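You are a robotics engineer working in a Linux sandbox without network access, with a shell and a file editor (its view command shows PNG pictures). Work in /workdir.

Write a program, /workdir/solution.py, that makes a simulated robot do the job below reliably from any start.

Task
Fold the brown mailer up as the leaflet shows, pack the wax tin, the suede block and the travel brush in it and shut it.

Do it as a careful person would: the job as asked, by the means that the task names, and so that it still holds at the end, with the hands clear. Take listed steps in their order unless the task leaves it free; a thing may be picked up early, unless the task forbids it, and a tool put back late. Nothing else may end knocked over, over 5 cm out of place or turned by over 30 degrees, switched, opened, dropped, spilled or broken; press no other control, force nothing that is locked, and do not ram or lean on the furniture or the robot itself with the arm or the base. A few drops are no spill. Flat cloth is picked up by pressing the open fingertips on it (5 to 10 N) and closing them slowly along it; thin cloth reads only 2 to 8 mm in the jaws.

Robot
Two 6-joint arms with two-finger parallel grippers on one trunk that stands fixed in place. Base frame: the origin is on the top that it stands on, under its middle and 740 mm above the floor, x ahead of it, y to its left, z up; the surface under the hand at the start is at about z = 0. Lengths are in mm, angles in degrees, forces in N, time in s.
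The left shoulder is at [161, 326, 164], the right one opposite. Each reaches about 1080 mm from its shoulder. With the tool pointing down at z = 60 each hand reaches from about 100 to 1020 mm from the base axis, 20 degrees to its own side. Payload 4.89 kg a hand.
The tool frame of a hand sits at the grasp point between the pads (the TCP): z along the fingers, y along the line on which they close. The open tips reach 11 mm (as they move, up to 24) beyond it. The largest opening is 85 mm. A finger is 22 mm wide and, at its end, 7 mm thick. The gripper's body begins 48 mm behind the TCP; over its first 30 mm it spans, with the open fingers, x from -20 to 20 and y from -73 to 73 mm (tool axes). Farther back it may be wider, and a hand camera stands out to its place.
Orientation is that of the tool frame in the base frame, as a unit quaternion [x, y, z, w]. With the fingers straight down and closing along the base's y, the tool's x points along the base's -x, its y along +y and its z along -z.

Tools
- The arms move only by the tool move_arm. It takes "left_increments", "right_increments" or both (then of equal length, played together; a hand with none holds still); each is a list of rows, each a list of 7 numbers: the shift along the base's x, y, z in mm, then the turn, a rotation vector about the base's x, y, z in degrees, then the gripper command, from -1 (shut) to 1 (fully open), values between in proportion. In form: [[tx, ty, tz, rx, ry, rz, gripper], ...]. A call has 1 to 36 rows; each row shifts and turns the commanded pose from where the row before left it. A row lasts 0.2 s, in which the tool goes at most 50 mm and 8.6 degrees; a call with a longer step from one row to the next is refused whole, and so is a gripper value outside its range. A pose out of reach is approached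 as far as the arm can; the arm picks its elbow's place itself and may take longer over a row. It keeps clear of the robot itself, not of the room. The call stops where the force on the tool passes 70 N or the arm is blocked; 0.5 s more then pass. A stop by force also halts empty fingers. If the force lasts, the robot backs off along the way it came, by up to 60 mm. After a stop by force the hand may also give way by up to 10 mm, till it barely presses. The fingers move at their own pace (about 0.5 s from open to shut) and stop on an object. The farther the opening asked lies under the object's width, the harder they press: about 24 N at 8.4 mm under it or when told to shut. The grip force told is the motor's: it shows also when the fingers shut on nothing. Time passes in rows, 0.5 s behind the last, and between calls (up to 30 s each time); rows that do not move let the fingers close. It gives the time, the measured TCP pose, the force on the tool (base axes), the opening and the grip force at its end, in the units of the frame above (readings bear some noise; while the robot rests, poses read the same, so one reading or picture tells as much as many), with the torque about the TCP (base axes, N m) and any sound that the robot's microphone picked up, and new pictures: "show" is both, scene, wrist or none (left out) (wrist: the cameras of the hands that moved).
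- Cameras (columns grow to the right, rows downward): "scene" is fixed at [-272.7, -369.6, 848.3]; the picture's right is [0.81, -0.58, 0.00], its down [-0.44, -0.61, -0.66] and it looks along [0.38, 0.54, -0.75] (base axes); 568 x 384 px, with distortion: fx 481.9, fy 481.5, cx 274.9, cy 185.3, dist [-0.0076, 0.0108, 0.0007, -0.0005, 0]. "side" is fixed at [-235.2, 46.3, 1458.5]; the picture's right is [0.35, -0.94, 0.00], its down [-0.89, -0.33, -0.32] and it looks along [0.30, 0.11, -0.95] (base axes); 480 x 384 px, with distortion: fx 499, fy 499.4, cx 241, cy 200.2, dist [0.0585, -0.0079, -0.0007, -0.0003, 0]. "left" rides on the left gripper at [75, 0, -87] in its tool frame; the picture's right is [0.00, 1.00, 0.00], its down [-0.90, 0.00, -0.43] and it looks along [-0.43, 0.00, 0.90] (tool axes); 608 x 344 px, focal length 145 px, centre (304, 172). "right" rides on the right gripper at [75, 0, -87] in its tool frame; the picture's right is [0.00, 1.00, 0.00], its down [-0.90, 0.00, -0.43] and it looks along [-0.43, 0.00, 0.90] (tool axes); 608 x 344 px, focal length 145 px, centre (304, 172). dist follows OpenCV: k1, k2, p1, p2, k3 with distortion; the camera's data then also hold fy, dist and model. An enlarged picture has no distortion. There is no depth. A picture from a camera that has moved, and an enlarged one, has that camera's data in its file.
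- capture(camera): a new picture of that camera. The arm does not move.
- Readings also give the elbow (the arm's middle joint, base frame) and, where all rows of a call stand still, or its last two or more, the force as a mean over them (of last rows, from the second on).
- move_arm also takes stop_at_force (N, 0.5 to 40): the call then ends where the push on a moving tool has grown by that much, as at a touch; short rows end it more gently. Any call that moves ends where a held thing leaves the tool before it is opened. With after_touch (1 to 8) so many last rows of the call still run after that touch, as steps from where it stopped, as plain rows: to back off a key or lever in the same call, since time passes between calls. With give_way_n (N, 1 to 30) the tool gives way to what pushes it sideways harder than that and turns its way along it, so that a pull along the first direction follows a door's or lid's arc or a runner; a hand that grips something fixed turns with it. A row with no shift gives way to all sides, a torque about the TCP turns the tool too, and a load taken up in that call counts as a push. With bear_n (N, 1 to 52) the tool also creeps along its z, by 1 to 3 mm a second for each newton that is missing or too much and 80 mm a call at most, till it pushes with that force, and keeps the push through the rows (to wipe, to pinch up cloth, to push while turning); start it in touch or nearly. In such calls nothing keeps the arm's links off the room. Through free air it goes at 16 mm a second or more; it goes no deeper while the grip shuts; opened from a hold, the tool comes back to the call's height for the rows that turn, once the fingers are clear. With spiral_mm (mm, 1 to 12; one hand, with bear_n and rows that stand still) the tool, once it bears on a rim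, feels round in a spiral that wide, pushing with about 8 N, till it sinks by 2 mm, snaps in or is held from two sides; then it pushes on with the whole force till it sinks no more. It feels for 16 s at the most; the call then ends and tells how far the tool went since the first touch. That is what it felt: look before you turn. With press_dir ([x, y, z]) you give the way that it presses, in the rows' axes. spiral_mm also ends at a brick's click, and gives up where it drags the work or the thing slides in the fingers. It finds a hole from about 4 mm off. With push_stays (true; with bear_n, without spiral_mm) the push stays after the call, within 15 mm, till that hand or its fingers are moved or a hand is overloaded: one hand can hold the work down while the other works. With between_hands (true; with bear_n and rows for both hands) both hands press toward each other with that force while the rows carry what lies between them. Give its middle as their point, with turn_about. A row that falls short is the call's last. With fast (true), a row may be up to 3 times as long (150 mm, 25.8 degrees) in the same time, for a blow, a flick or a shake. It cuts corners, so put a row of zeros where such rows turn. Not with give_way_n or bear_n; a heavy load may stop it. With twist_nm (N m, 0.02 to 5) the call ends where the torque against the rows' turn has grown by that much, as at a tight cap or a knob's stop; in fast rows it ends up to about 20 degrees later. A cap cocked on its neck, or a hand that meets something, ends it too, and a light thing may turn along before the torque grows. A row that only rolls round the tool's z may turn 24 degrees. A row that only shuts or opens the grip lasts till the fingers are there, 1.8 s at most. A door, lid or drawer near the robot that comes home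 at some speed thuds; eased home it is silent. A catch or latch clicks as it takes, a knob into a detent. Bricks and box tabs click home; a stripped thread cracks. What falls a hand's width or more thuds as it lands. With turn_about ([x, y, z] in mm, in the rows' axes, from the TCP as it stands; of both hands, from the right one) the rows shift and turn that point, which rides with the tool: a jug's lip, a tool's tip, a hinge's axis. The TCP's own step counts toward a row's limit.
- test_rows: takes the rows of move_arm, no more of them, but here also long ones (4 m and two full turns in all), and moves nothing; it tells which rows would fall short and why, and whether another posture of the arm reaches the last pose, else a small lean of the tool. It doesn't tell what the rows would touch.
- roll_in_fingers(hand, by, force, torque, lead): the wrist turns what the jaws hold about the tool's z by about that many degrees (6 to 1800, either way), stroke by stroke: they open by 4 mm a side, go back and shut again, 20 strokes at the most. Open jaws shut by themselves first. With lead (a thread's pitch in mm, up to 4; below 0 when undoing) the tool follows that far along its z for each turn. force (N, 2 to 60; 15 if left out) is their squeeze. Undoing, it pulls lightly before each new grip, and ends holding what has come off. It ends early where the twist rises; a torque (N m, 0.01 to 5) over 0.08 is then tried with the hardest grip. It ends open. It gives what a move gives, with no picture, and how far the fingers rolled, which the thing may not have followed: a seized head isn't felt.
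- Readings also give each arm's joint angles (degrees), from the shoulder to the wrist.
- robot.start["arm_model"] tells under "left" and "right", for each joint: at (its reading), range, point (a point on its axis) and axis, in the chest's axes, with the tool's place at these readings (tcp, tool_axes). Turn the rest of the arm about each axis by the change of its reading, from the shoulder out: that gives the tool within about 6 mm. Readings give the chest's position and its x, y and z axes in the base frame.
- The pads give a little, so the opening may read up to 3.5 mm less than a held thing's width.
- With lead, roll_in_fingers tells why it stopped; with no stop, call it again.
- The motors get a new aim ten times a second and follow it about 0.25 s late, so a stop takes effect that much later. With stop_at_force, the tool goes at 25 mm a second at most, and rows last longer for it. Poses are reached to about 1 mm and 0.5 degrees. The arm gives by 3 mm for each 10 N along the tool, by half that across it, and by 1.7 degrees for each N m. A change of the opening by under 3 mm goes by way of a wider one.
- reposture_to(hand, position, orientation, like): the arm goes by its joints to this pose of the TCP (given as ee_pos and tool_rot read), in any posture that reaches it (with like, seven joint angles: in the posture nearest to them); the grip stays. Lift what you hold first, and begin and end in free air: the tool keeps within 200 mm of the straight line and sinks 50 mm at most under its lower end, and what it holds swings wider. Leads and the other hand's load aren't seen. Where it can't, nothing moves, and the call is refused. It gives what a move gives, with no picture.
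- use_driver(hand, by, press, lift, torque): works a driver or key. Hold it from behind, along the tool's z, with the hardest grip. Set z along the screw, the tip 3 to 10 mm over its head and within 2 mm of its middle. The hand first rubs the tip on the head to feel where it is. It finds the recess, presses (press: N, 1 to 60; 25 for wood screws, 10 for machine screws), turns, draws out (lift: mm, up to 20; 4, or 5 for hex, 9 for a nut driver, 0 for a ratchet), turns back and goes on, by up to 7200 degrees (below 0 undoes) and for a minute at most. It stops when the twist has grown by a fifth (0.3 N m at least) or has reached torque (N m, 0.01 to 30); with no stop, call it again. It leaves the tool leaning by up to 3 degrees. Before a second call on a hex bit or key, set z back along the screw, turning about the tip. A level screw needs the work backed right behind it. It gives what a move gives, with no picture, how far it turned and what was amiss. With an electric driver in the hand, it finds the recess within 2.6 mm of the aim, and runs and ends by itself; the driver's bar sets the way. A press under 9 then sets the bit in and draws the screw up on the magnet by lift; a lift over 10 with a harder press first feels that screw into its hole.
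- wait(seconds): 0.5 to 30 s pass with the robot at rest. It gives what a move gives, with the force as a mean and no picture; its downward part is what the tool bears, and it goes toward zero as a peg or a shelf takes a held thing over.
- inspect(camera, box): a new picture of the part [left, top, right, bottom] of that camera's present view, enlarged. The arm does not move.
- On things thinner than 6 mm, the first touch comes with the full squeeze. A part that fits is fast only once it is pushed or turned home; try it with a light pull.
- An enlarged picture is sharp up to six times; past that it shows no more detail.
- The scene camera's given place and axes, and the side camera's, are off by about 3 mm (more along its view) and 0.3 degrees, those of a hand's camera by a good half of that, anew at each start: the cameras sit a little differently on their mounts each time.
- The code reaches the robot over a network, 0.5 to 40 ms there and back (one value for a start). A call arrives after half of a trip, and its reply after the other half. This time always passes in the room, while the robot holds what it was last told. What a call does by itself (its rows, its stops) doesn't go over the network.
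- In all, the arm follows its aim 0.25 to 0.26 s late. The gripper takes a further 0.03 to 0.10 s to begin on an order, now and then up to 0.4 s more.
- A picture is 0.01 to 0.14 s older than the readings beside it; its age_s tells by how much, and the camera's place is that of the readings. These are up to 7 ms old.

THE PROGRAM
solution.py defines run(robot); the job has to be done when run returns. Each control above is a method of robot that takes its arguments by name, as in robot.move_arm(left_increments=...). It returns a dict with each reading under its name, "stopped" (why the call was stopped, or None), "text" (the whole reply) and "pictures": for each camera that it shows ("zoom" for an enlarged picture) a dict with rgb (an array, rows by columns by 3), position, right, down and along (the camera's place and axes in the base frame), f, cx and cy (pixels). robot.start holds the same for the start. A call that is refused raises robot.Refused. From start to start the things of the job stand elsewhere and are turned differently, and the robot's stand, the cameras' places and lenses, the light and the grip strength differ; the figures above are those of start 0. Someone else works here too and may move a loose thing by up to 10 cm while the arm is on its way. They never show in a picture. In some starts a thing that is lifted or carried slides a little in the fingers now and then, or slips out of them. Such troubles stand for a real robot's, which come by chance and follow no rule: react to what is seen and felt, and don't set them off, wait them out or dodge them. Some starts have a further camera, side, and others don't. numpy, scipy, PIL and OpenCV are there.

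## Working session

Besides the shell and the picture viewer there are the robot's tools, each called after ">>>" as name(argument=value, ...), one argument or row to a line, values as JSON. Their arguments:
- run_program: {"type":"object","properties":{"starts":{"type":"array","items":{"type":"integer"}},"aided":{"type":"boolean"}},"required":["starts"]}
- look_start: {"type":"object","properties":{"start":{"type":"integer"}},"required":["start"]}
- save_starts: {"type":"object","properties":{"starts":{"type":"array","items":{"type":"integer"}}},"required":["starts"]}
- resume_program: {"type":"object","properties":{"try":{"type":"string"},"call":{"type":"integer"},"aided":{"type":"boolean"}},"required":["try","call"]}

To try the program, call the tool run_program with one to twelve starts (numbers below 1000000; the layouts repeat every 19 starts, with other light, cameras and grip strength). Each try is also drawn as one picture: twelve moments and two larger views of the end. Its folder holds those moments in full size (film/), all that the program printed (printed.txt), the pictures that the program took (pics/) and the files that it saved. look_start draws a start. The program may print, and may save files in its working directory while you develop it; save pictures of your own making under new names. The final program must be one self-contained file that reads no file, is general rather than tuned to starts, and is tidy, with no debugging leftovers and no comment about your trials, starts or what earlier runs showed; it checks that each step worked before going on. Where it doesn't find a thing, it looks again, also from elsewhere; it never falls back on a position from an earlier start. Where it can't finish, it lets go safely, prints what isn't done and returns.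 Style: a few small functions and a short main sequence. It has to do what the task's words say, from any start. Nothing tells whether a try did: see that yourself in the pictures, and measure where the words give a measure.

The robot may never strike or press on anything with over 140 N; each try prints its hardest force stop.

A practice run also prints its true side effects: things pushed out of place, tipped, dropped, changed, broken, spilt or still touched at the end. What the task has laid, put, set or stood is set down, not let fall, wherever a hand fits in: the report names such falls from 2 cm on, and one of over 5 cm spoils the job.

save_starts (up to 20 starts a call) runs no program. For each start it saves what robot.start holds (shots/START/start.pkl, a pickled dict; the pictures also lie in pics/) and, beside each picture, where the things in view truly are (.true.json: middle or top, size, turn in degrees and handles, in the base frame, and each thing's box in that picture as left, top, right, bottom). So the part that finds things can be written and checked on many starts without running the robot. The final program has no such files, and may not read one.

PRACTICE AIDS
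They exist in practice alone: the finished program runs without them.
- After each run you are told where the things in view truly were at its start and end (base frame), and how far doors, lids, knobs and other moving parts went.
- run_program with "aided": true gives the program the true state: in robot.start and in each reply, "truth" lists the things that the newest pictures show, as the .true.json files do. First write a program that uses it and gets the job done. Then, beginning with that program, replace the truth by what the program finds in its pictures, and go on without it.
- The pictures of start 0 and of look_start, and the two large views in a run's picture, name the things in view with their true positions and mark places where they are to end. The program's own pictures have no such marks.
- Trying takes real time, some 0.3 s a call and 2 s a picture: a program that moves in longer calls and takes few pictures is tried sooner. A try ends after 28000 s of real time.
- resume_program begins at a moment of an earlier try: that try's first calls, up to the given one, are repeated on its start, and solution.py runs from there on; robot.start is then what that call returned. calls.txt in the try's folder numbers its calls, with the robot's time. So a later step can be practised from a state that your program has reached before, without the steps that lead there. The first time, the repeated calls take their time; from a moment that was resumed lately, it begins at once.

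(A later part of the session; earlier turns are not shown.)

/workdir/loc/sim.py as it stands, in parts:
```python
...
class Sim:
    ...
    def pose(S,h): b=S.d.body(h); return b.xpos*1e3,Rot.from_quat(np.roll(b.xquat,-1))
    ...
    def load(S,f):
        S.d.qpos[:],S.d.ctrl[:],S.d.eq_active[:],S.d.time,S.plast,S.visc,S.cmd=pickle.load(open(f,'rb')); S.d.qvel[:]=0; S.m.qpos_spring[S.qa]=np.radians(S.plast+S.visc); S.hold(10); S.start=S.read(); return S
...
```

```bash
cd /workdir; cat loc/sim.py; cat loc/base.py loc/q1.py loc/q2.py loc/p4.py loc/k1.py; cat loc/f.sh; cat exp/g5.py; tail -5 exp/dbg.py
```

```text
"""My own rough stand-in model (measured dimensions) for designing motions offline."""
import numpy as np, mujoco as mj, cv2, copy, pickle, kin
from scipy.spatial.transform import Rotation as Rot
T=1.5
def s(*a): return ' '.join(f'{v/1000:.6f}' for v in a)
def rect(x0,x1,y0,y1): return [(x0,y0),(x1,y0),(x1,y1),(x0,y1)]
EAR=[(83.6,51.0),(125,51.0),(128.5,55),(128.5,93),(103,107.5),(83.6,109)]
WING=[(77.8,112.5),(90,116),(100,121),(110,128),(120,138),(131.5,152),(131.5,181.5),(77.8,200)]
TUCK=[(74,205.6)]+[(52+22*np.cos(a),239.5+22*np.sin(a)) for a in np.radians([0,22,45,68,90])]
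TUCK+=[(-x,y) for x,y in TUCK[::-1]]
def mir(P,sx,sy=1): return [(x*sx,y*sy) for x,y in P]
# name: parent, pivot, axis, crease length, polygons
PAN={'floor':(None,None,None,0,[rect(-79.7,79.7,-48.6,48.6)]+[mir(rect(79.7,85.6,10.5,48.6),a,b) for a in(1,-1) for b in(1,-1)]+[mir(rect(83.3,85.6,-10.5,10.5),a) for a in(1,-1)]),
 'front':('floor',(0,-48.7),(-1,0),167,[rect(-83.3,-10.5,-110,-49),rect(10.5,83.3,-110,-49),rect(-10.5,10.5,-100,-49)]),
 'back':('floor',(0,48.7),(1,0),167,[rect(-83.3,83.3,49,110.2)]),
 'lid':('back',(0,110.4),(1,0),155,[rect(-77.4,77.4,110.6,205.1)]),
 'tuck':('lid',(0,205.3),(1,0),148,[TUCK])}
for n,a in(('R',1),('L',-1)):
    PAN.update({'fe'+n:('front',(83.3*a,-80),(0,-a),58,[mir(EAR,a,-1)]),'be'+n:('back',(83.3*a,80),(0,-a),58,[mir(EAR,a)]),
     'w'+n:('lid',(77.5*a,157),(0,-a),88,[mir(WING,a)]),'o'+n:('floor',(85.8*a,0),(0,-a),97,[mir(rect(86,147.6,-49,49),a)]),
     't'+n:('o'+n,(147.8*a,0),(0,-a),95,[mir(rect(148,152.1,-47,47),a)]),
     'i'+n:('t'+n,(152.3*a,0),(0,-a),93,[mir([(152.5,-46.5),(213.3,-43.3),(213.3,43.3),(152.5,46.5)],a)])})
HINGES=[n for n in PAN if n!='floor']
def xml(P):
    meshes=[]
    def prism(name,poly,z0,z1):
        meshes.append(f'<mesh name="{name}" vertex="'+' '.join(s(x,y,z) for x,y in poly for z in(z0,z1))+'"/>')
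    def panel(n):
        par,piv,ax,L,polys=PAN[n]; o=''
        if par: o+=f'<joint name="{n}" pos="{s(*piv,T/2)}" axis="{ax[0]} {ax[1]} 0" range="-172 172" stiffness="{P["k"]*L}" frictionloss="{P["k"]*L*0.14}" solreffriction=".005 1" solimpfriction=".999 .9999 .001" damping="{P["k"]*L*0.03}" armature="6e-5"/>'
        for i,p in enumerate(polys):
            p=np.array(p,float); lo,hi=p.min(0),p.max(0)
            if len(p)==4 and len(set(p[:,0]))==2 and len(set(p[:,1]))==2: o+=f'<geom name="{n}.{i}" class="card" type="box" pos="{s(*(lo+hi)/2,T/2)}" size="{s(*(hi-lo)/2,T/2)}"/>'
            else: prism(f'{n}{i}',p,0,T); o+=f'<geom name="{n}.{i}" class="card" type="mesh" mesh="{n}{i}"/>'
        for c in PAN:
            if PAN[c][0]==n: o+=f'<body name="{c}">{panel(c)}</body>'
        return o
    def hull(name,pts,xw): meshes.append(f'<mesh name="{name}" vertex="'+' '.join(s(x,y,z) for y,z in pts for x in(-xw,xw))+'"/>')
    def bar(name,a,b,r,xw): hull(name,[(p[0]+r*np.cos(t),p[1]+r*np.sin(t)) for p in(a,b) for t in np.arange(8)*np.pi/4+np.pi/8],xw)
    bar('driver',(0,0),(31.5,-4.1),5.5,19.5); bar('coupler',(0,0),(6.1,47.6),6,7); bar('spring',(0,0),(37,44),6,19.5)
    hull('follower',[(5,-3),(5,3),(-12,14),(-24.5,14),(-24.5,4),(-18,0),(0,-5.5)],13.5)
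    hull('finger',[(-24.5,13),(-11.5,13),(-13,45),(-18.5,50.8),(-24.5,50.8)],10.7)
    meshes.append('<mesh name="palm" vertex="'+' '.join([s(37.5*np.cos(t),37.5*np.sin(t),z) for t in np.arange(16)*np.pi/8 for z in(-150,-102)]+[s(x,y,z) for x,y,z in[(a*31,b*37,-82) for a in(1,-1) for b in(1,-1)]+[(a*19,b*18,-62) for a in(1,-1) for b in(1,-1)]])+'"/>')
    def hand(h,bit):
        c=f'contype="{bit}" conaffinity="{7^bit}" class="hand"'
        o=f'<body name="{h}" gravcomp="1">'
        for i,k in enumerate((2200,2200,3000)): o+=f'<joint name="{h}{i}" type="slide" axis="{" ".join(str(int(i==j)) for j in range(3))}" stiffness="{k}" damping="{k*.06}"/>'
        o+=f'<joint name="{h}3" type="ball" stiffness="34" damping="2"/>'
        o+=f'<geom name="{h}.palm" {c} type="mesh" mesh="palm" mass=".6"/><geom name="{h}.palm2" {c} type="box" pos="{s(0,0,-56)}" size="{s(10,14,7)}"/><geom name="{h}.box" {c} type="box" pos="{s(-41.5,0,-101.5)}" size="{s(11.5,12,18.5)}"/>'
        o+=f'<geom name="{h}.cam" {c} type="box" pos="{s(81,0,-99)}" size="{s(16,21,16)}" rgba=".2 .2 .6 1"/><geom name="{h}.mount" {c} type="box" pos="{s(55,0,-125)}" size="{s(30,15,12)}"/>'
        o+=f'<geom name="{h}.wrist" {c} type="cylinder" pos="{s(0,0,-220)}" size="{s(41,75)}" rgba=".7 .8 .9 1"/>'
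        for f,q in(('a','1 0 0 0'),('b','0 0 0 1')):
            n=h+f; G='gravcomp="1"'; J='axis="1 0 0" armature=".001"'
            o+=f'''<body quat="{q}" {G}><body name="{n}d" pos="{s(0,30.6,-83.5)}" {G}><joint name="{n}d" axis="1 0 0" range="0 47" armature=".005" damping=".1" solreflimit=".005 1" solimplimit=".95 .99 .001"/><geom name="{n}.driver" {c} type="mesh" mesh="driver"/>
<body name="{n}c" pos="{s(0,31.5,-4.1)}" {G}><joint {J} range="-90 0" solreflimit=".005 1" solimplimit=".95 .99 .001"/><geom name="{n}.coupler" {c} type="mesh" mesh="coupler"/></body></body>
<body name="{n}s" pos="{s(0,13.2,-77.5)}" {G}><joint {J} range="-17 46" stiffness=".05" springref="150" damping=".00125"/><geom name="{n}.spring" {c} type="mesh" mesh="spring"/>
<body name="{n}f" pos="{s(0,55,37.5)}" {G}><joint {J} pos="{s(0,-18,6.5)}" range="-50 50"/><geom name="{n}.follower" {c} type="mesh" mesh="follower"/><geom name="{n}.finger" {c} type="mesh" mesh="finger"/>
<geom name="{n}.pad" {c} type="box" pos="{s(0,-22,32.27)}" size="{s(11,3.5,18.75)}" rgba=".35 .35 .35 1"/><site name="{n}" pos="{s(0,-25.5,40)}"/></body></body></body>'''
        return o+'</body>'
    body=f'<body name="floor"><freejoint name="floor"/>{panel("floor")}</body>'+hand('left',2)+hand('right',4)
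    for n,g,m,col in(('tin',f'type="cylinder" size="{s(26,8.5)}"',.04,'.6 .1 .1'),('block',f'type="box" size="{s(29,13.5,8)}"',.02,'.1 .3 .7'),('brush',f'type="box" size="{s(40,14,11)}"',.025,'.9 .5 .2')):
        body+=f'<body name="{n}"><freejoint name="{n}"/><geom name="{n}" {g} mass="{m}" rgba="{col} 1" friction=".6" conaffinity="7"/></body>'
    eq=''.join(f'<connect anchor="0 0 0" body1="{h}{f}f" body2="{h}{f}c" solimp=".95 .99 .001" solref=".005 1"/>' for h in('left','right') for f in'ab')+''.join(f'<joint joint1="{h}ad" joint2="{h}bd" solimp=".95 .99 .001" solref=".005 1"/>' for h in('left','right'))
    eq+=''.join(f'<connect name="latch{n}" site1="tab{n}" site2="slot{n}" active="false" solref=".02 1" solimp=".95 .99 .001"/>' for n in'RL')
    for n,a in(('R',1),('L',-1)):
        body=body.replace(f'<body name="i{n}">',f'<body name="i{n}"><site name="tab{n}" pos="{s(213.3*a,0,T/2)}"/>').replace('<freejoint name="floor"/>',f'<freejoint name="floor"/><site name="slot{n}" pos="{s(81.3*a,0,1.75)}"/>')
    act=''.join(f'<general name="{h}" joint="{h}ad" biastype="affine" gainprm="50" biasprm="0 -50 -2" forcerange="-2.6 2.6"/>' for h in('left','right'))
    return f'''<mujoco><option timestep="0.002" cone="elliptic" impratio="10" integrator="implicitfast"/><default><geom solref=".004 1" solimp=".98 .998 .0003" friction="{P['mu']}"/>
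<default class="card"><geom density="300" priority="1" conaffinity="7" rgba=".75 .58 .38 1"/></default><default class="hand"><geom mass=".01" rgba=".25 .25 .25 1" friction=".8"/></default></default>
<asset>{''.join(meshes)}</asset><worldbody><geom name="table" type="plane" size="2 2 .1" conaffinity="7" rgba=".45 .6 .45 1"/>{body}</worldbody><contact>{''.join(f'<pair geom1="{h}a.pad" geom2="{h}b.pad" solref=".004 1" solimp=".95 .99 .001" friction=".7 .7"/>' for h in HANDS)}</contact><equality>{eq}</equality><actuator>{act}</actuator></mujoco>'''
HANDS=('left','right')
class Sim:
    class Refused(Exception): pass
    def __init__(S,blank=(240,-10,-90),items=((500,-330,0),(600,-330,0),(500,-430,0)),mu=.37,k=6e-4,seed=0,err=0):
        S.m=m=mj.MjModel.from_xml_string(xml(dict(mu=mu,k=k))); m.dof_armature[:6]=[.08]*3+[3e-4]*3; mj.mj_setConst(m,mj.MjData(m)); S.d=d=mj.MjData(m); S.rng=np.random.default_rng(seed)
        def put(n,x,y,a,z): d.joint(n).qpos[:]=[x/1e3,y/1e3,z/1e3,np.cos(np.radians(a)/2),0,0,np.sin(np.radians(a)/2)]
        put('floor',*blank,0)
        for n,p,z in zip(('tin','block','brush'),items,(8.5,8,11)): put(n,*p,z)
        S.cmd={h:[np.array([300,250.*a,300]),Rot.from_quat([0,1,0,0]),1.] for h,a in zip(HANDS,(1,-1))}
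        S.err={h:S.rng.normal(0,err,3) for h in HANDS}
        S.qa=np.array([m.joint(n).qposadr[0] for n in HINGES]); S.ha={h:m.joint(h+'0').qposadr[0] for h in HANDS}
        for h in HANDS: S.aim(h,*S.cmd[h]); d.qpos[S.ha[h]:S.ha[h]+7]=m.qpos_spring[S.ha[h]:S.ha[h]+7]
        S.plast=np.zeros(len(HINGES)); S.visc=S.plast.copy(); S.seen={}; S.clear={}; S.origin=blank; S.frames=[]; S.film=None; S.fmax=0
        S.gh=np.array([{'l':0,'r':1}.get(m.geom(i).name[0],-1) if m.geom(i).name[:4] in('left','righ') else -1 for i in range(m.ngeom)])
        S.tick(20); S.start=S.read()
    def aim(S,h,p,R,g):
        a=S.ha[h]; S.m.qpos_spring[a:a+3]=(p+S.err[h])/1e3; S.m.qpos_spring[a+3:a+7]=np.roll(R.as_quat(),1)
        w=(g+1)*42.5; u=S.d.actuator(h).ctrl; want=np.radians(np.interp(w,[0,19.2,40.9,62.7,85],[44.66,35.38,24.62,13.25,.3])-.3)+(.06 if g<=-1 else 0)
        u[0]+=np.clip(want-u[0],-.016,.016)
    def tick(S,n=1):
        m,d=S.m,S.d
        for _ in range(n):
            mj.mj_step(m,d,5); q=np.degrees(d.qpos[S.qa]); r=S.plast
            for sg in(1,-1):
                fw=(sg*q-10)/1.85-8; go=(sg*r>=0)&(fw>sg*r); r[go]=sg*fw[go]
                back=(sg*r>0)&(sg*(r+S.visc-q)>32); r[back]=sg*np.maximum(sg*(q-S.visc)[back]+32,0)
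            e=q-r-S.visc; S.visc+=.01/4*np.where(abs(e)>14,(.17*(q-r)-S.visc)*(np.sign(.17*(q-r)-S.visc)==np.sign(e)),0)
            m.qpos_spring[S.qa]=np.radians(r+S.visc)
            for s_ in'RL':
                if np.linalg.norm(d.site('tab'+s_).xpos-d.site('slot'+s_).xpos)<.0015: d.eq_active[m.eq('latch'+s_).id]=1
            if round(d.time*100)%5==0: S.contacts()
            if S.film and round(d.time*100)%S.film==0: S.frames.append((d.time,d.qpos.copy()))
    def contacts(S):
        F=np.zeros((2,3)); f=np.zeros(6); c=S.d.contact
        for i in np.nonzero((S.gh[c.geom1]>=0)|(S.gh[c.geom2]>=0))[0]:
            mj.mj_contactForce(S.m,S.d,i,f); w=c.frame[i].reshape(3,3).T@f[:3]; a,b=c.geom1[i],c.geom2[i]
            if S.gh[a]==S.gh[b]: continue
            if S.gh[b]>=0: F[S.gh[b]]+=w
            if S.gh[a]>=0: F[S.gh[a]]-=w
            if S.gh[a]<0: a,b=b,a
            na,nb=S.m.geom(a).name,S.m.geom(b).name
            k=na[0].upper()+'.'+na.split('.')[1]+'>'+(nb if S.gh[b]>=0 else nb.split('.')[0]); S.seen[k]=max(S.seen.get(k,0),f[0])
        S.fmax=max(S.fmax,np.linalg.norm(F,axis=1).max()); return F
    def pose(S,h): b=S.d.body(h); return b.xpos*1e3,Rot.from_quat(np.roll(b.xquat,-1))
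    def read(S,stopped=None):
        F=S.contacts(); o={'time':S.d.time,'stopped':stopped,'text':'','pictures':{}}
        for i,h in enumerate(HANDS):
            p,R=S.pose(h); o[h+'_ee_pos']=p.copy(); o[h+'_tool_rot']=R.as_quat(); o[h+'_ft_force']=F[i]+S.rng.normal(0,.4,3)
            o[h+'_opening']=round(float(np.linalg.norm(S.d.site(h+'a').xpos-S.d.site(h+'b').xpos)*1e3),1)
        return o
    def hold(S,n):
        for _ in range(n):
            for h in HANDS: S.aim(h,*S.cmd[h])
            S.tick()
    def wait(S,seconds): S.hold(int(seconds*100)); return S.read()
    def move_arm(S,left_increments=None,right_increments=None,stop_at_force=None,**kw):
        rows={h:np.array(r) for h,r in zip(HANDS,(left_increments,right_increments)) if r is not None}; F0=S.contacts(); stop=None
        for k in range(len(next(iter(rows.values())))):
            assert k<36 and all(np.linalg.norm(r[k,:3])<=50.01 and np.linalg.norm(r[k,3:6])<=8.61 for r in rows.values())
            n=max(20,int(max(np.linalg.norm(r[k,:3]) for r in rows.values())*4)) if stop_at_force else 20
            for j in range(n):
                for h,r in rows.items(): c=S.cmd[h]; c[0]=c[0]+r[k,:3]/n; c[1]=Rot.from_rotvec(np.radians(r[k,3:6])/n)*c[1]; c[2]=r[k,6]
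                S.hold(1)
                if j%4==3:
                    F=S.contacts()
                    if np.linalg.norm(F,axis=1).max()>70: stop='force 70'
                    if stop_at_force and any(np.linalg.norm(F[i]-F0[i])>stop_at_force for i,h in enumerate(HANDS) if h in rows): stop='touch'
                if stop: break
            for k_,v in kin.check({a:(S.cmd[h][0],S.cmd[h][1].as_matrix()) for a,h in zip((-1,1),HANDS)}).items(): S.clear[k_]=min(S.clear.get(k_,1e9),v)
            if stop:
                for h in rows: S.cmd[h][0]=S.pose(h)[0]-S.err[h]
                break
        S.hold(50); return S.read(stop)
    def blank(S):
        b=S.d.body('floor'); R=b.xmat.reshape(3,3); return b.xpos*1e3,np.degrees(np.arctan2(R[1,0],R[0,0])),np.degrees(np.arccos(min(1,R[2,2])))
    def angles(S): return dict(zip(HINGES,np.degrees(S.d.qpos[S.qa])))
    def say(S,tag=''):
        p,y,t=S.blank(); print(f'{tag} t={S.d.time:.1f} [{p[0]:.1f} {p[1]:.1f} {p[2]:.1f} {y:.1f} {t:.0f}]',' '.join(f'{k}={v:.0f}' for k,v in S.angles().items() if abs(v)>2),'|',' '.join(f'{k}:{v:.0f}' for k,v in S.seen.items() if v>.3),*[f'!{k}={v:.0f}' for k,v in S.clear.items() if v<{'w3':5,'elbow':8,'self':55}.get(k[1:],25)]); S.seen={}; S.clear={}
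    def save(S,f): pickle.dump((S.d.qpos.copy(),S.d.ctrl.copy(),S.d.eq_active.copy(),S.d.time,S.plast,S.visc,S.cmd),open(f,'wb'))
    def load(S,f):
        S.d.qpos[:],S.d.ctrl[:],S.d.eq_active[:],S.d.time,S.plast,S.visc,S.cmd=pickle.load(open(f,'rb')); S.d.qvel[:]=0; S.m.qpos_spring[S.qa]=np.radians(S.plast+S.visc); S.hold(10); S.start=S.read(); return S
    def view(S,az=-60,el=25,at=(0,20,60),span=380,W=300,H=240,qpos=None):
        origin=S.origin; m=S.m; d=S.d
        if qpos is not None: d=mj.MjData(m); d.qpos[:]=qpos; mj.mj_kinematics(m,d)
        B=Rot.from_euler('z',origin[2],degrees=True).as_matrix(); c=(B@np.array(at,float)+[*origin[:2],0])/1e3; a,e=np.radians([az+origin[2],el])
        f=-np.array([np.cos(a)*np.cos(e),np.sin(a)*np.cos(e),np.sin(e)]); r=np.cross(f,[0,0,1]); r/=np.linalg.norm(r); dn=np.cross(f,r)
        u,v=np.meshgrid(np.arange(W)-W/2,np.arange(H)-H/2); D=f+(u[...,None]*r+v[...,None]*dn)*span/W/1500; D/=np.linalg.norm(D,axis=2,keepdims=True)
        g=np.zeros(W*H,np.int32); z=np.zeros(W*H); N=np.zeros(W*H*3)
        mj.mj_multiRay(m,d,c-1.5*f,D.ravel(),None,1,-1,g,z,N,W*H,5.)
        sh=.55+.45*np.abs(N.reshape(-1,3)@np.array([.3,.5,.81])); im=(m.geom_rgba[g,:3][:,::-1]*sh[:,None]*255); im[g<0]=230; im=im.reshape(H,W,3); b=m.geom_bodyid[g].reshape(H,W)
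        im[:,1:][b[:,1:]!=b[:,:-1]]*=.5; im[1:][b[1:]!=b[:-1]]*=.5
        return im.astype(np.uint8)
    def sheet(S,f,n=8,t=None,cols=4,**kw):
        fr=[x for x in S.frames if t is None or t[0]<=x[0]<=t[1]]; ims=[]
        for i in np.linspace(0,len(fr)-1,n).astype(int): im=S.view(qpos=fr[i][1],**kw); cv2.putText(im,f'{fr[i][0]:.1f}',(3,13),0,.45,(0,0,0),1); ims.append(im)
        cv2.imwrite(f,np.vstack([np.hstack(ims[i:i+cols]) for i in range(0,n,cols)]))
import sys,time; sys.path.insert(0,'/workdir/loc')
from sim import *
import sim
def load(*fs):
    for f in fs: exec(compile(open(f).read(),f,'exec'),globals())
import glob
load(*sorted(glob.glob('/workdir/src/[a-x]_*.py')))
np.set_printoptions(precision=1,suppress=True,linewidth=200)
def start(state=None,**kw):
    S=Sim(**kw)
    if state: S.load(state)
    S.film=10; A=Arms(S); A.set_frame(*S.origin)
    global SIM; SIM=S
    if state:
        for h,n in HANDS.items(): A.aim[h]=(S.cmd[n][0].copy(),S.cmd[n][1]); A.opening[h]=(S.cmd[n][2]+1)*42.5
    return S,A
def say(A,tag='',cams=None): SIM.say(tag)
def look(A,tag):
    SIM.say(tag); p,y,t=SIM.blank(); A.set_frame(p[0],p[1],y)
from base import *
S,A=start('s4.pk'); look(A,'s')
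grip_side(A,-1); fold_wing(A,1); leave_side(A,-1)
A.go(1,Way(vec(130,-30,130),down(-90))); look(A,'s'); grip_side(A,1); fold_wing(A,-1); leave_side(A,1); S.save('s5.pk')
S.sheet('v.png',az=90,el=70,at=(60,50,100),span=260,n=8,t=(238,246))
from base import *
S,A=start('s5.pk'); look(A,'s')
A.go(-1,Way(vec(-150,60,150))); A.go(1,Way(vec(120,-10,125)))
hold_rim(A,1); say(A,'rim'); swing_lid(A,-1); tuck_in(A,-1); S.hold(300); say(A,'end'); S.save('s6.pk')
S.sheet('v.png',az=-160,el=15,at=(0,20,100),span=340,n=12,t=(S.frames[0][0]+19,S.frames[0][0]+36))
from base import *
S,A=start('s3.pk'); hold_floor(A,-1); A.go(1,Way(vec(50,0,85))); right_walls(A); roll_side(A,1); roll_side(A,-1)
A.move({h:[Way(vec(70*h,0,85)),Way(vec(130*h,0,160),down(-90))] for h in HANDS})
p,y,t=S.blank(); Z=spin(z=y)
for n,q,a in(('tin',(19,-14,10.1),0),('block',(16,29.5,9.6),0),('brush',(-33,4,12.6),90)):
    S.d.joint(n).qpos[:]=[*(p+Z.apply(q))/1e3,*np.roll((Z*spin(z=a)).as_quat(),1)]
S.hold(50); S.say('packed'); S.save('s4.pk')
from base import *
def chk(hand,w,fr=(240,-10,-90)):
    Z=spin(z=fr[2]); R=(Z*w.turn).as_matrix(); p=vec(*fr[:2],0)+Z.apply(w.tip)-24*R[:,2]
    return ' '.join(f'{k}={v:.0f}' for k,v in kin.check({hand:(p,R)}).items() if v<{'w3':15,'elbow':14,'self':75}.get(k[1:],45))
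if __name__=='__main__':
  for hand in(1,-1):
    def fork(x, z, lean, opening, y, tilt=12, pace=15):
        middle = vec(x, z) + opening / 2 * unit(-lean)
        return Way(vec(hand * middle[0], y, middle[1]), down(-90, hand * lean, tilt), opening, pace)
    for p in((100, 84, 34, 50, 0,12), (72, 84, 40, 50, 0,12),(50, 76, 40, 50, 0,12), (50, 76, 40, 50, 0,0),(46, 63, 25, 46, 0, 12),(46, 63, 25, 46, 6, -5), (53, 36, 10, 35, 18, -22),(53, 36, 10, 35, 10, 0),(80, 26, 0, 7, 27, -33),(80, 8, 0, 7, 27, -33)): print(hand,p,chk(hand,fork(*p)))
python3 "$@" | sed -E 's/ (fe|be|o|t|i)[RL]=(8[5-9]|9[0-5])//g; s/\[([0-9.-]+) ([0-9.-]+) -?0\.0 /[\1 \2 /'
def run(robot):
    A=Arms(robot); ims=[]
    A.go(1,Way(vec(420,-250,250),down(180),60),Way(vec(420,-250,6)))
    for z in(0,-2,-5,-9):
        A.go(1,Way(vec(420,-250,z),pace=2)); log(z,A.felt(1).tip,A.force(1),A.read(1,'opening'))
    ims.append(robot.capture(camera='right')['pictures']['right']['rgb'])
    A.go(1,Way(vec(420,-250,40)),Way(vec(420,-250,40),down(180,0,40)),Way(vec(420,-250,28)))
    for z in(23,21,18,14,8):
        A.go(1,Way(vec(420,-250,z),pace=2)); log('lean',z,A.felt(1).tip,A.force(1),A.read(1,'opening'))
    ims.append(robot.capture(camera='right')['pictures']['right']['rgb'])
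    cv2.imwrite('two.png',np.hstack(ims)[130:,:,::-1])
    A.go(1,Way(vec(420,-250,80)))
def come_in(A):
    A.move({h:[Way(vec(*A.at(h).tip[:2],380),None,0)] for h in HANDS})
def look(A,tag):
    T=say(A,tag)
    if 'brown mailer' in T: reframe(A,T)
```

```bash
cd /workdir; ls runs/026_start10 runs/026_start10/film; tail -5 runs/026_start10/calls.txt; ls start0 start0/pics; ls v | head -50
```

```text
runs/026_start10:
calls.txt
film
film.png
log.txt
pics
printed.txt
solution.py

runs/026_start10/film:
00_146s.png
01_158s.png
02_173s.png
03_183s.png
04_190s.png
05_197s.png
06_208s.png
07_219s.png
08_227s.png
09_234s.png
10_242s.png
11_242s.png
185 241.6 s move_arm
186 241.7 s capture
187 241.7 s capture
188 241.7 s capture
189 241.8 s capture
start0:
pics

start0/pics:
000_left.json
000_left.png
000_right.json
000_right.png
000_scene.json
000_scene.png
000_side.json
000_side.png
a.png
b.png
scene_all.png
side_all.png
```

View /workdir/runs/026_start10/film/11_242s.png

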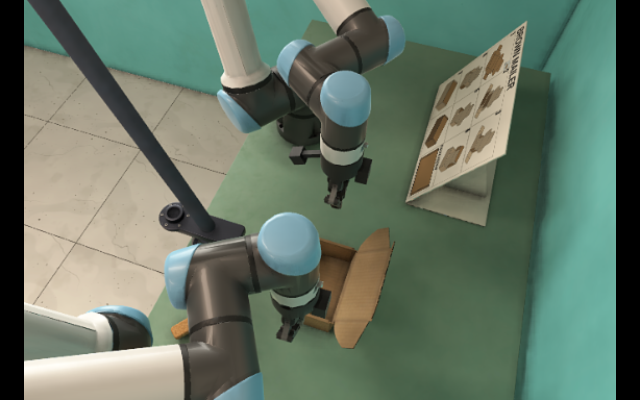

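```bash
cd /workdir; grep -n "def run" -r exp | head -3; cat exp/g4.py; ls v pics; python3 - <<E
import json
t=json.load(open('shots/10/pics/000_scene.true.json')) if 0 else None
import glob
print(glob.glob('shots/10/**',recursive=True))
E
```

```text
exp/f4.py:1:def run(robot):
exp/g3.py:1:def run(robot):
exp/e2.py:5:def run(robot):
def run(robot):
    A=Arms(robot); A.set_frame(247,-11,-89); A.opening={-1:0,1:0}
    try:
        roll_side(A,1); roll_side(A,-1)
        A.move({h:[Way(vec(70*h,0,85)),Way(vec(130*h,0,160),down(-90))] for h in HANDS})
    except Failed as e: log('FAILED',e)
    say(A,'end',('scene','side','left','right'))
pics:

v:
a.png
b.png
scene_all.png
side_all.png
['shots/10/', 'shots/10/start.pkl', 'shots/10/pics', 'shots/10/pics/000_scene.png', 'shots/10/pics/000_left.json', 'shots/10/pics/000_left.png', 'shots/10/pics/000_side.true.json', 'shots/10/pics/000_scene.json', 'shots/10/pics/000_scene.true.json', 'shots/10/pics/000_right.true.json', 'shots/10/pics/000_right.png', 'shots/10/pics/000_left.true.json', 'shots/10/pics/000_side.json', 'shots/10/pics/000_right.json', 'shots/10/pics/000_side.png']
```

```bash
cd /workdir; cat loc/kin.py; python3 - <<E
import json,numpy as np
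L=json.load(open('loc/layouts.json'))
print(str(L[0] if isinstance(L,list) else L['0'])[:700])
E
```

```text
"""Offline arm model: posture, joint limits and capsule clearances."""
import numpy as np
def ik(h,p,R):
    """h=-1 left; mirrored to the right arm. Returns capsules [(a,b,r,name)], joints."""
    M=np.diag([1,-1,1.]) if h<0 else np.eye(3); p=M@p; x=M@R[:,0]; z=M@R[:,2]
    B=np.array([60,-420,0.]); W3=p-242*z; d=W3-B; D=np.hypot(*d[:2])
    if D<134: return None
    pan=np.arctan2(d[1],d[0])-np.arcsin(133.3/D); f=np.array([np.cos(pan),np.sin(pan),0]); n=np.array([-f[1],f[0],0])
    a=np.cross(z,n); a/=np.linalg.norm(a)       # wrist-2 axis, outward
    W2=W3-100*a; W1=W2-127*n; S=B+[0,0,163]; u,v=(W1-S)@f,W1[2]-163; L=np.hypot(u,v)
    if L>816: return None
    el=np.arccos((L*L-425**2-392**2)/(2*425*392)); up=np.arctan2(v,u)+np.arccos((425**2+L*L-392**2)/(2*425*L))
    E=S+425*(np.cos(up)*f+[0,0,np.sin(up)])
    q=dict(pan=np.degrees(pan),lift=90-np.degrees(up),elbow=np.degrees(el),w2=np.degrees(np.arccos(z@n)),w3=np.degrees(np.arctan2(x@np.cross(z,a),-x@a)))
    C=[(B+[0,0,20],S,62,'base'),(S+78*n-20*n,S+158*n,60,'shoulder'),(S+138*n,E+138*n,50,'upper'),(E+20*n,E+150*n,57,'elbow'),(E+7*n,W1,38,'fore'),(W1-20*n,W1+110*n,41,'w1'),(W2-10*a,W2+90*a,41,'w2'),(W3-22*z,W3+92*z,41,'w3'),(W3+92*z,p-90*z,40,'palm'),(p-110*z+40*x,p-99*z+81*x,24,'cam')]
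    return [(M@a_,M@b_,r,k) for a_,b_,r,k in C],q
def seg(a,b,c,d):
    t=np.linspace(0,1,13)[:,None]; P=a+t*(b-a); e=d-c; s=np.clip((P-c)@e/(e@e),0,1)[:,None]
    return np.linalg.norm(P-c-s*e,axis=1).min()
MAST=[(np.array([0,0,0.]),np.array([0,0,30.]),48,'foot'),(np.array([-60,0,75.]),np.array([35,0,75.]),25,'bracket'),(np.array([10,0,80.]),np.array([-110,0,850.]),20,'pole')]
LEAF=[]
for cx,cy,a in((500,378,-103),(445,458,-94),(493,354,-77)):
    u=np.array([np.cos(np.radians(a)),np.sin(np.radians(a)),0]); b=np.array([-u[1],u[0],0])
    LEAF+=[np.array([cx,cy,0])+p*u+(-96+125*t)*b+[0,0,265*t] for p in np.linspace(-210,210,22) for t in np.linspace(0,1,14)]
LEAF=np.array(LEAF)
def far(a,b,P):
    e=b-a; s=np.clip((P-a)@e/(e@e),0,1)[:,None]; return np.linalg.norm(P-a-s*e,axis=1).min()
def check(poses):
    out={}; caps={}
    def note(k,v): out[k]=min(out.get(k,1e9),v)
    for h,(p,R) in poses.items():
        n='LR'[h>0]; r=ik(h,p,R)
        if r is None: note(n+'reach',-99); continue
        C,q=r; caps[h]=C; note(n+'w3',175-abs(q['w3'])); note(n+'elbow',164-q['elbow'])
        for a,b,r_,k in C:
            note(n+'wall',718-max(a[0],b[0])-r_)
            if k in('w1','w2','w3','palm','cam'): note(n+'leaf',far(a,b,LEAF)-r_)
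            for c,d,r2,k2 in MAST: note(n+'mast',seg(a,b,c,d)-r_-r2)
            if k in('w1','w2','w3','palm','cam'):
                for c,d,r2,k2 in C[:3]: note(n+'self',seg(a,b,c,d)-r_-r2)
    if len(caps)==2:
        for a,b,r,k in caps[-1]:
            for c,d,r2,k2 in caps[1]: note('arms',seg(a,b,c,d)-r-r2)
    return out
if __name__=='__main__':
    import sys; sys.path.insert(0,'/workdir/loc'); exec(open('/workdir/src/a_motion.py').read())
    print(ik(-1,vec(574.8,297.3,244.3),np.diag([-1.,1,-1]))[1],ik(1,vec(546.4,-126.8,297.6),np.diag([-1.,1,-1]))[1])
    for h,tip,T in[(1,(426,17,20),down(0,0,48)),(1,(467,17,57),down(0,0,48)),(-1,(250,55,50),down(-90,-30,-15))]:
        R=(spin(z=-90)*T).as_matrix(); print({k:round(v) for k,v in check({h:(vec(*tip)-24*R[:,2],R)}).items()})
{'box': [52, 166, -126], 'leaf': [517, 552, -87], 'tin': [133, -148, -144], 'block': [291, 280, -93], 'brush': [379, -31, 124]}
```

```bash
cd /workdir; cat > loc/lay.py <<'E'
import json,numpy as np,cv2,sim
L=json.load(open('/workdir/loc/layouts.json')); L=L if isinstance(L,list) else [L[str(i)] for i in range(19)]
def R(a): a=np.radians(a); return np.array([[np.cos(a),-np.sin(a)],[np.sin(a),np.cos(a)]])
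ims=[]
for i,l in enumerate(L):
    im=np.full((270,330,3),255,np.uint8); s=.23
    P=lambda p:np.round(np.stack([165-np.array(p)[...,1]*s,175-np.array(p)[...,0]*s],-1)).astype(np.int32)
    for pose,col in((l['box'],(60,120,190)),((240,-10,-90),(200,200,200))):
        for n,pan in sim.PAN.items():
            for poly in pan[4]: cv2.polylines(im,[P(np.array(poly)@R(pose[2]).T+pose[:2])],1,col)
    for c,r in(((60,420),80),((60,-420),80),((0,0),48)): cv2.circle(im,tuple(P(c).tolist()),int(r*s),(0,0,0))
    for n,(a,b),col in(('tin',(26,26),(0,0,200)),('block',(29,13),(200,0,0)),('brush',(40,14),(0,140,0)),('leaf',(210,96),(120,120,120))):
        if l.get(n): (cv2.fillPoly if n!='leaf' else lambda im,p,c:cv2.polylines(im,p,1,c))(im,[P(np.array([[a,b],[-a,b],[-a,-b],[a,-b]])@R(l[n][2]).T+l[n][:2])],col)
    cv2.putText(im,str(i),(3,15),0,.6,(0,0,0)); cv2.rectangle(im,(0,0),(329,269),(0,0,0)); ims.append(im)
    print(i,*[l.get(n) for n in('tin','block','brush')])
ims.append(ims[0]*0)
cv2.imwrite('/workdir/v.png',np.vstack([np.hstack(ims[i:i+5]) for i in range(0,20,5)]))
E
cd loc; python3 lay.py
```

```text
0 [133, -148, -144] [291, 280, -93] [379, -31, 124]
1 [81, -286, -180] [24, 269, 140] [289, -278, 122]
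2 [40, -263, -80] [199, 252, -19] [308, -275, 135]
3 [69, -250, -54] [81, 182, 167] [217, -138, 168]
4 [285, -159, -108] [294, 257, -54] [129, -193, 142]
5 [139, -119, 87] [280, 325, 92] [302, -36, -74]
6 [376, -193, -117] [61, 273, -143] [38, -258, -72]
7 [158, -215, 175] [83, 279, 0] [4, -167, 9]
8 [194, -340, -7] [241, 96, 160] [357, -335, 175]
9 [171, -174, 70] [160, 335, -14] [172, -293, 63]
10 [120, -162, -101] [181, 374, 127] [28, -180, -127]
11 [122, 287, 106] [248, -439, 70] [22, 124, 173]
12 [62, -213, 104] [199, 245, 164] [187, -145, 49]
13 [310, -226, 14] [115, 152, -87] [112, -213, 33]
14 [117, 281, -142] [189, -296, 42] [212, 389, 12]
15 [225, 109, -31] [264, -401, -141] [34, 151, -175]
16 [5, 141, 75] [179, -364, -18] [118, 247, -10]
17 [170, -331, -122] [19, 195, 42] [317, -308, 89]
18 [214, -307, 135] [220, 367, -56] [356, -197, -60]
```

View /workdir/v.png

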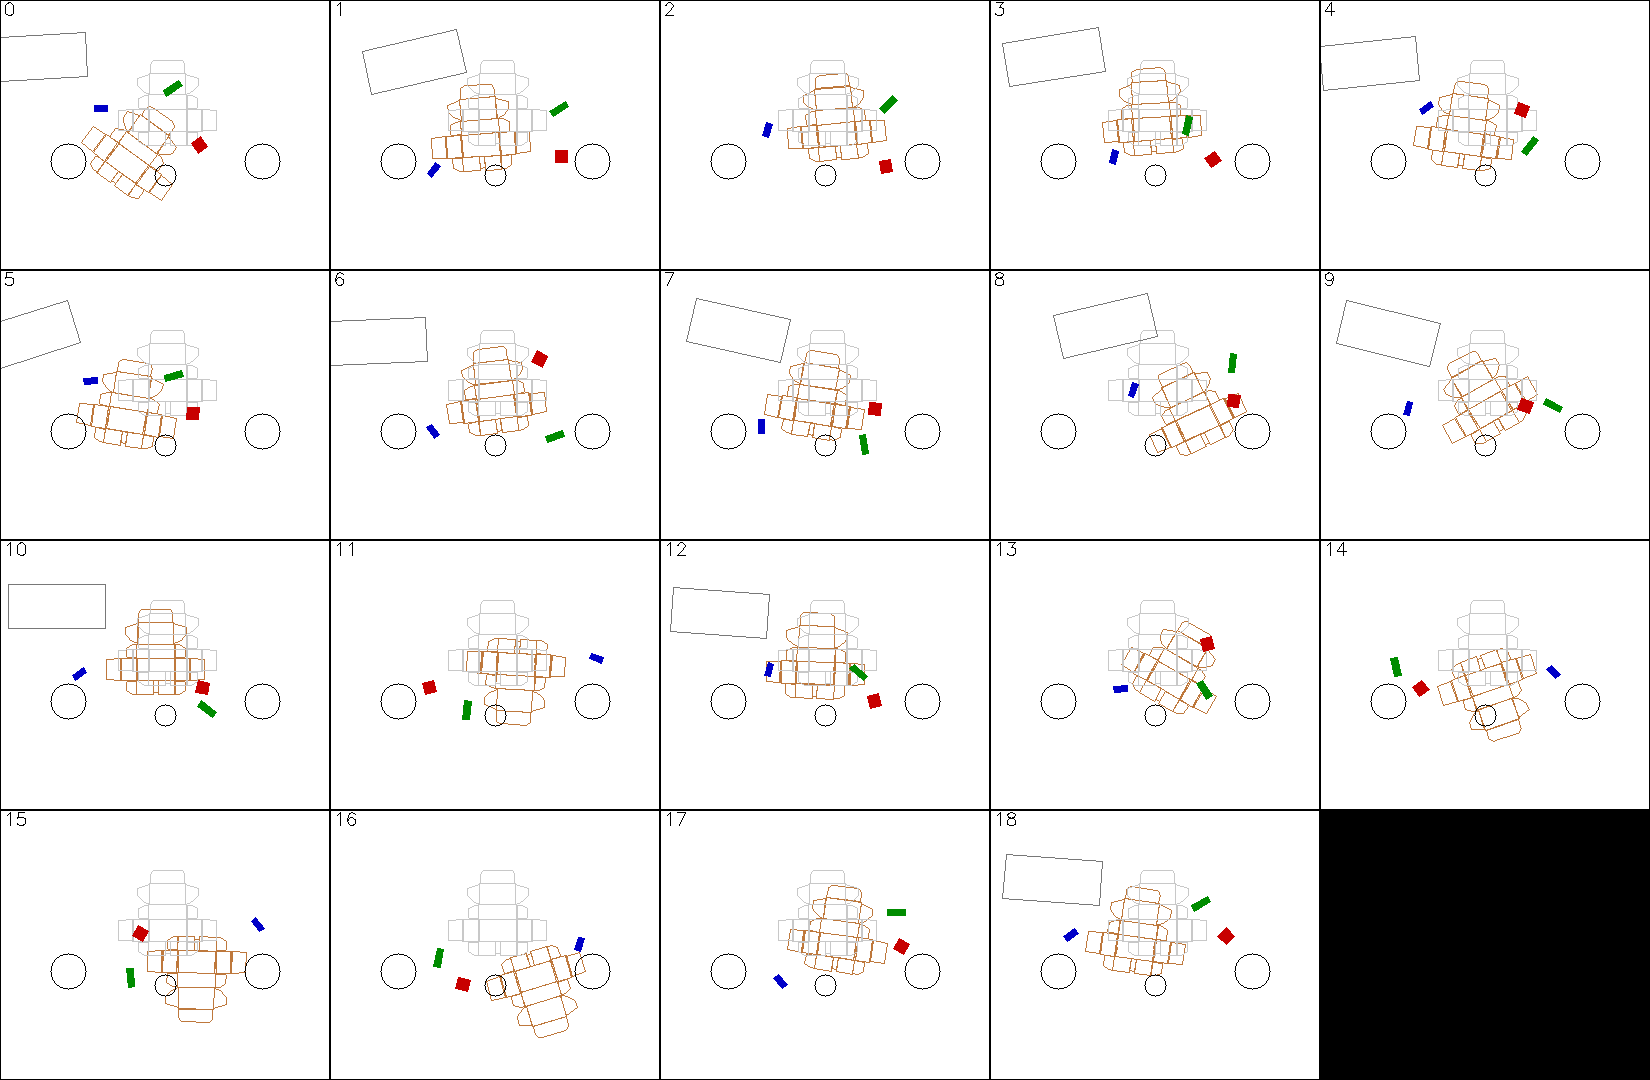

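```bash
cd /workdir; python3 - <<E
import cv2,numpy as np,os
ims=[]
for s in(0,8,11,16,13,15):
    f=f'shots/{s}/pics/000_side.png'
    if not os.path.exists(f): f=f'shots/{s}/pics/000_scene.png'
    im=cv2.imread(f); h=384; im=cv2.resize(im,(int(im.shape[1]*h/im.shape[0]),h)); c=np.zeros((384,560,3),np.uint8); w=min(560,im.shape[1]); c[:,:w]=im[:,:w]; cv2.putText(c,str(s),(5,20),0,.7,(0,0,255),2); ims.append(c)
cv2.imwrite('v.png',np.vstack([np.hstack(ims[:3]),np.hstack(ims[3:])]))
E
```

```text
(no output)
```

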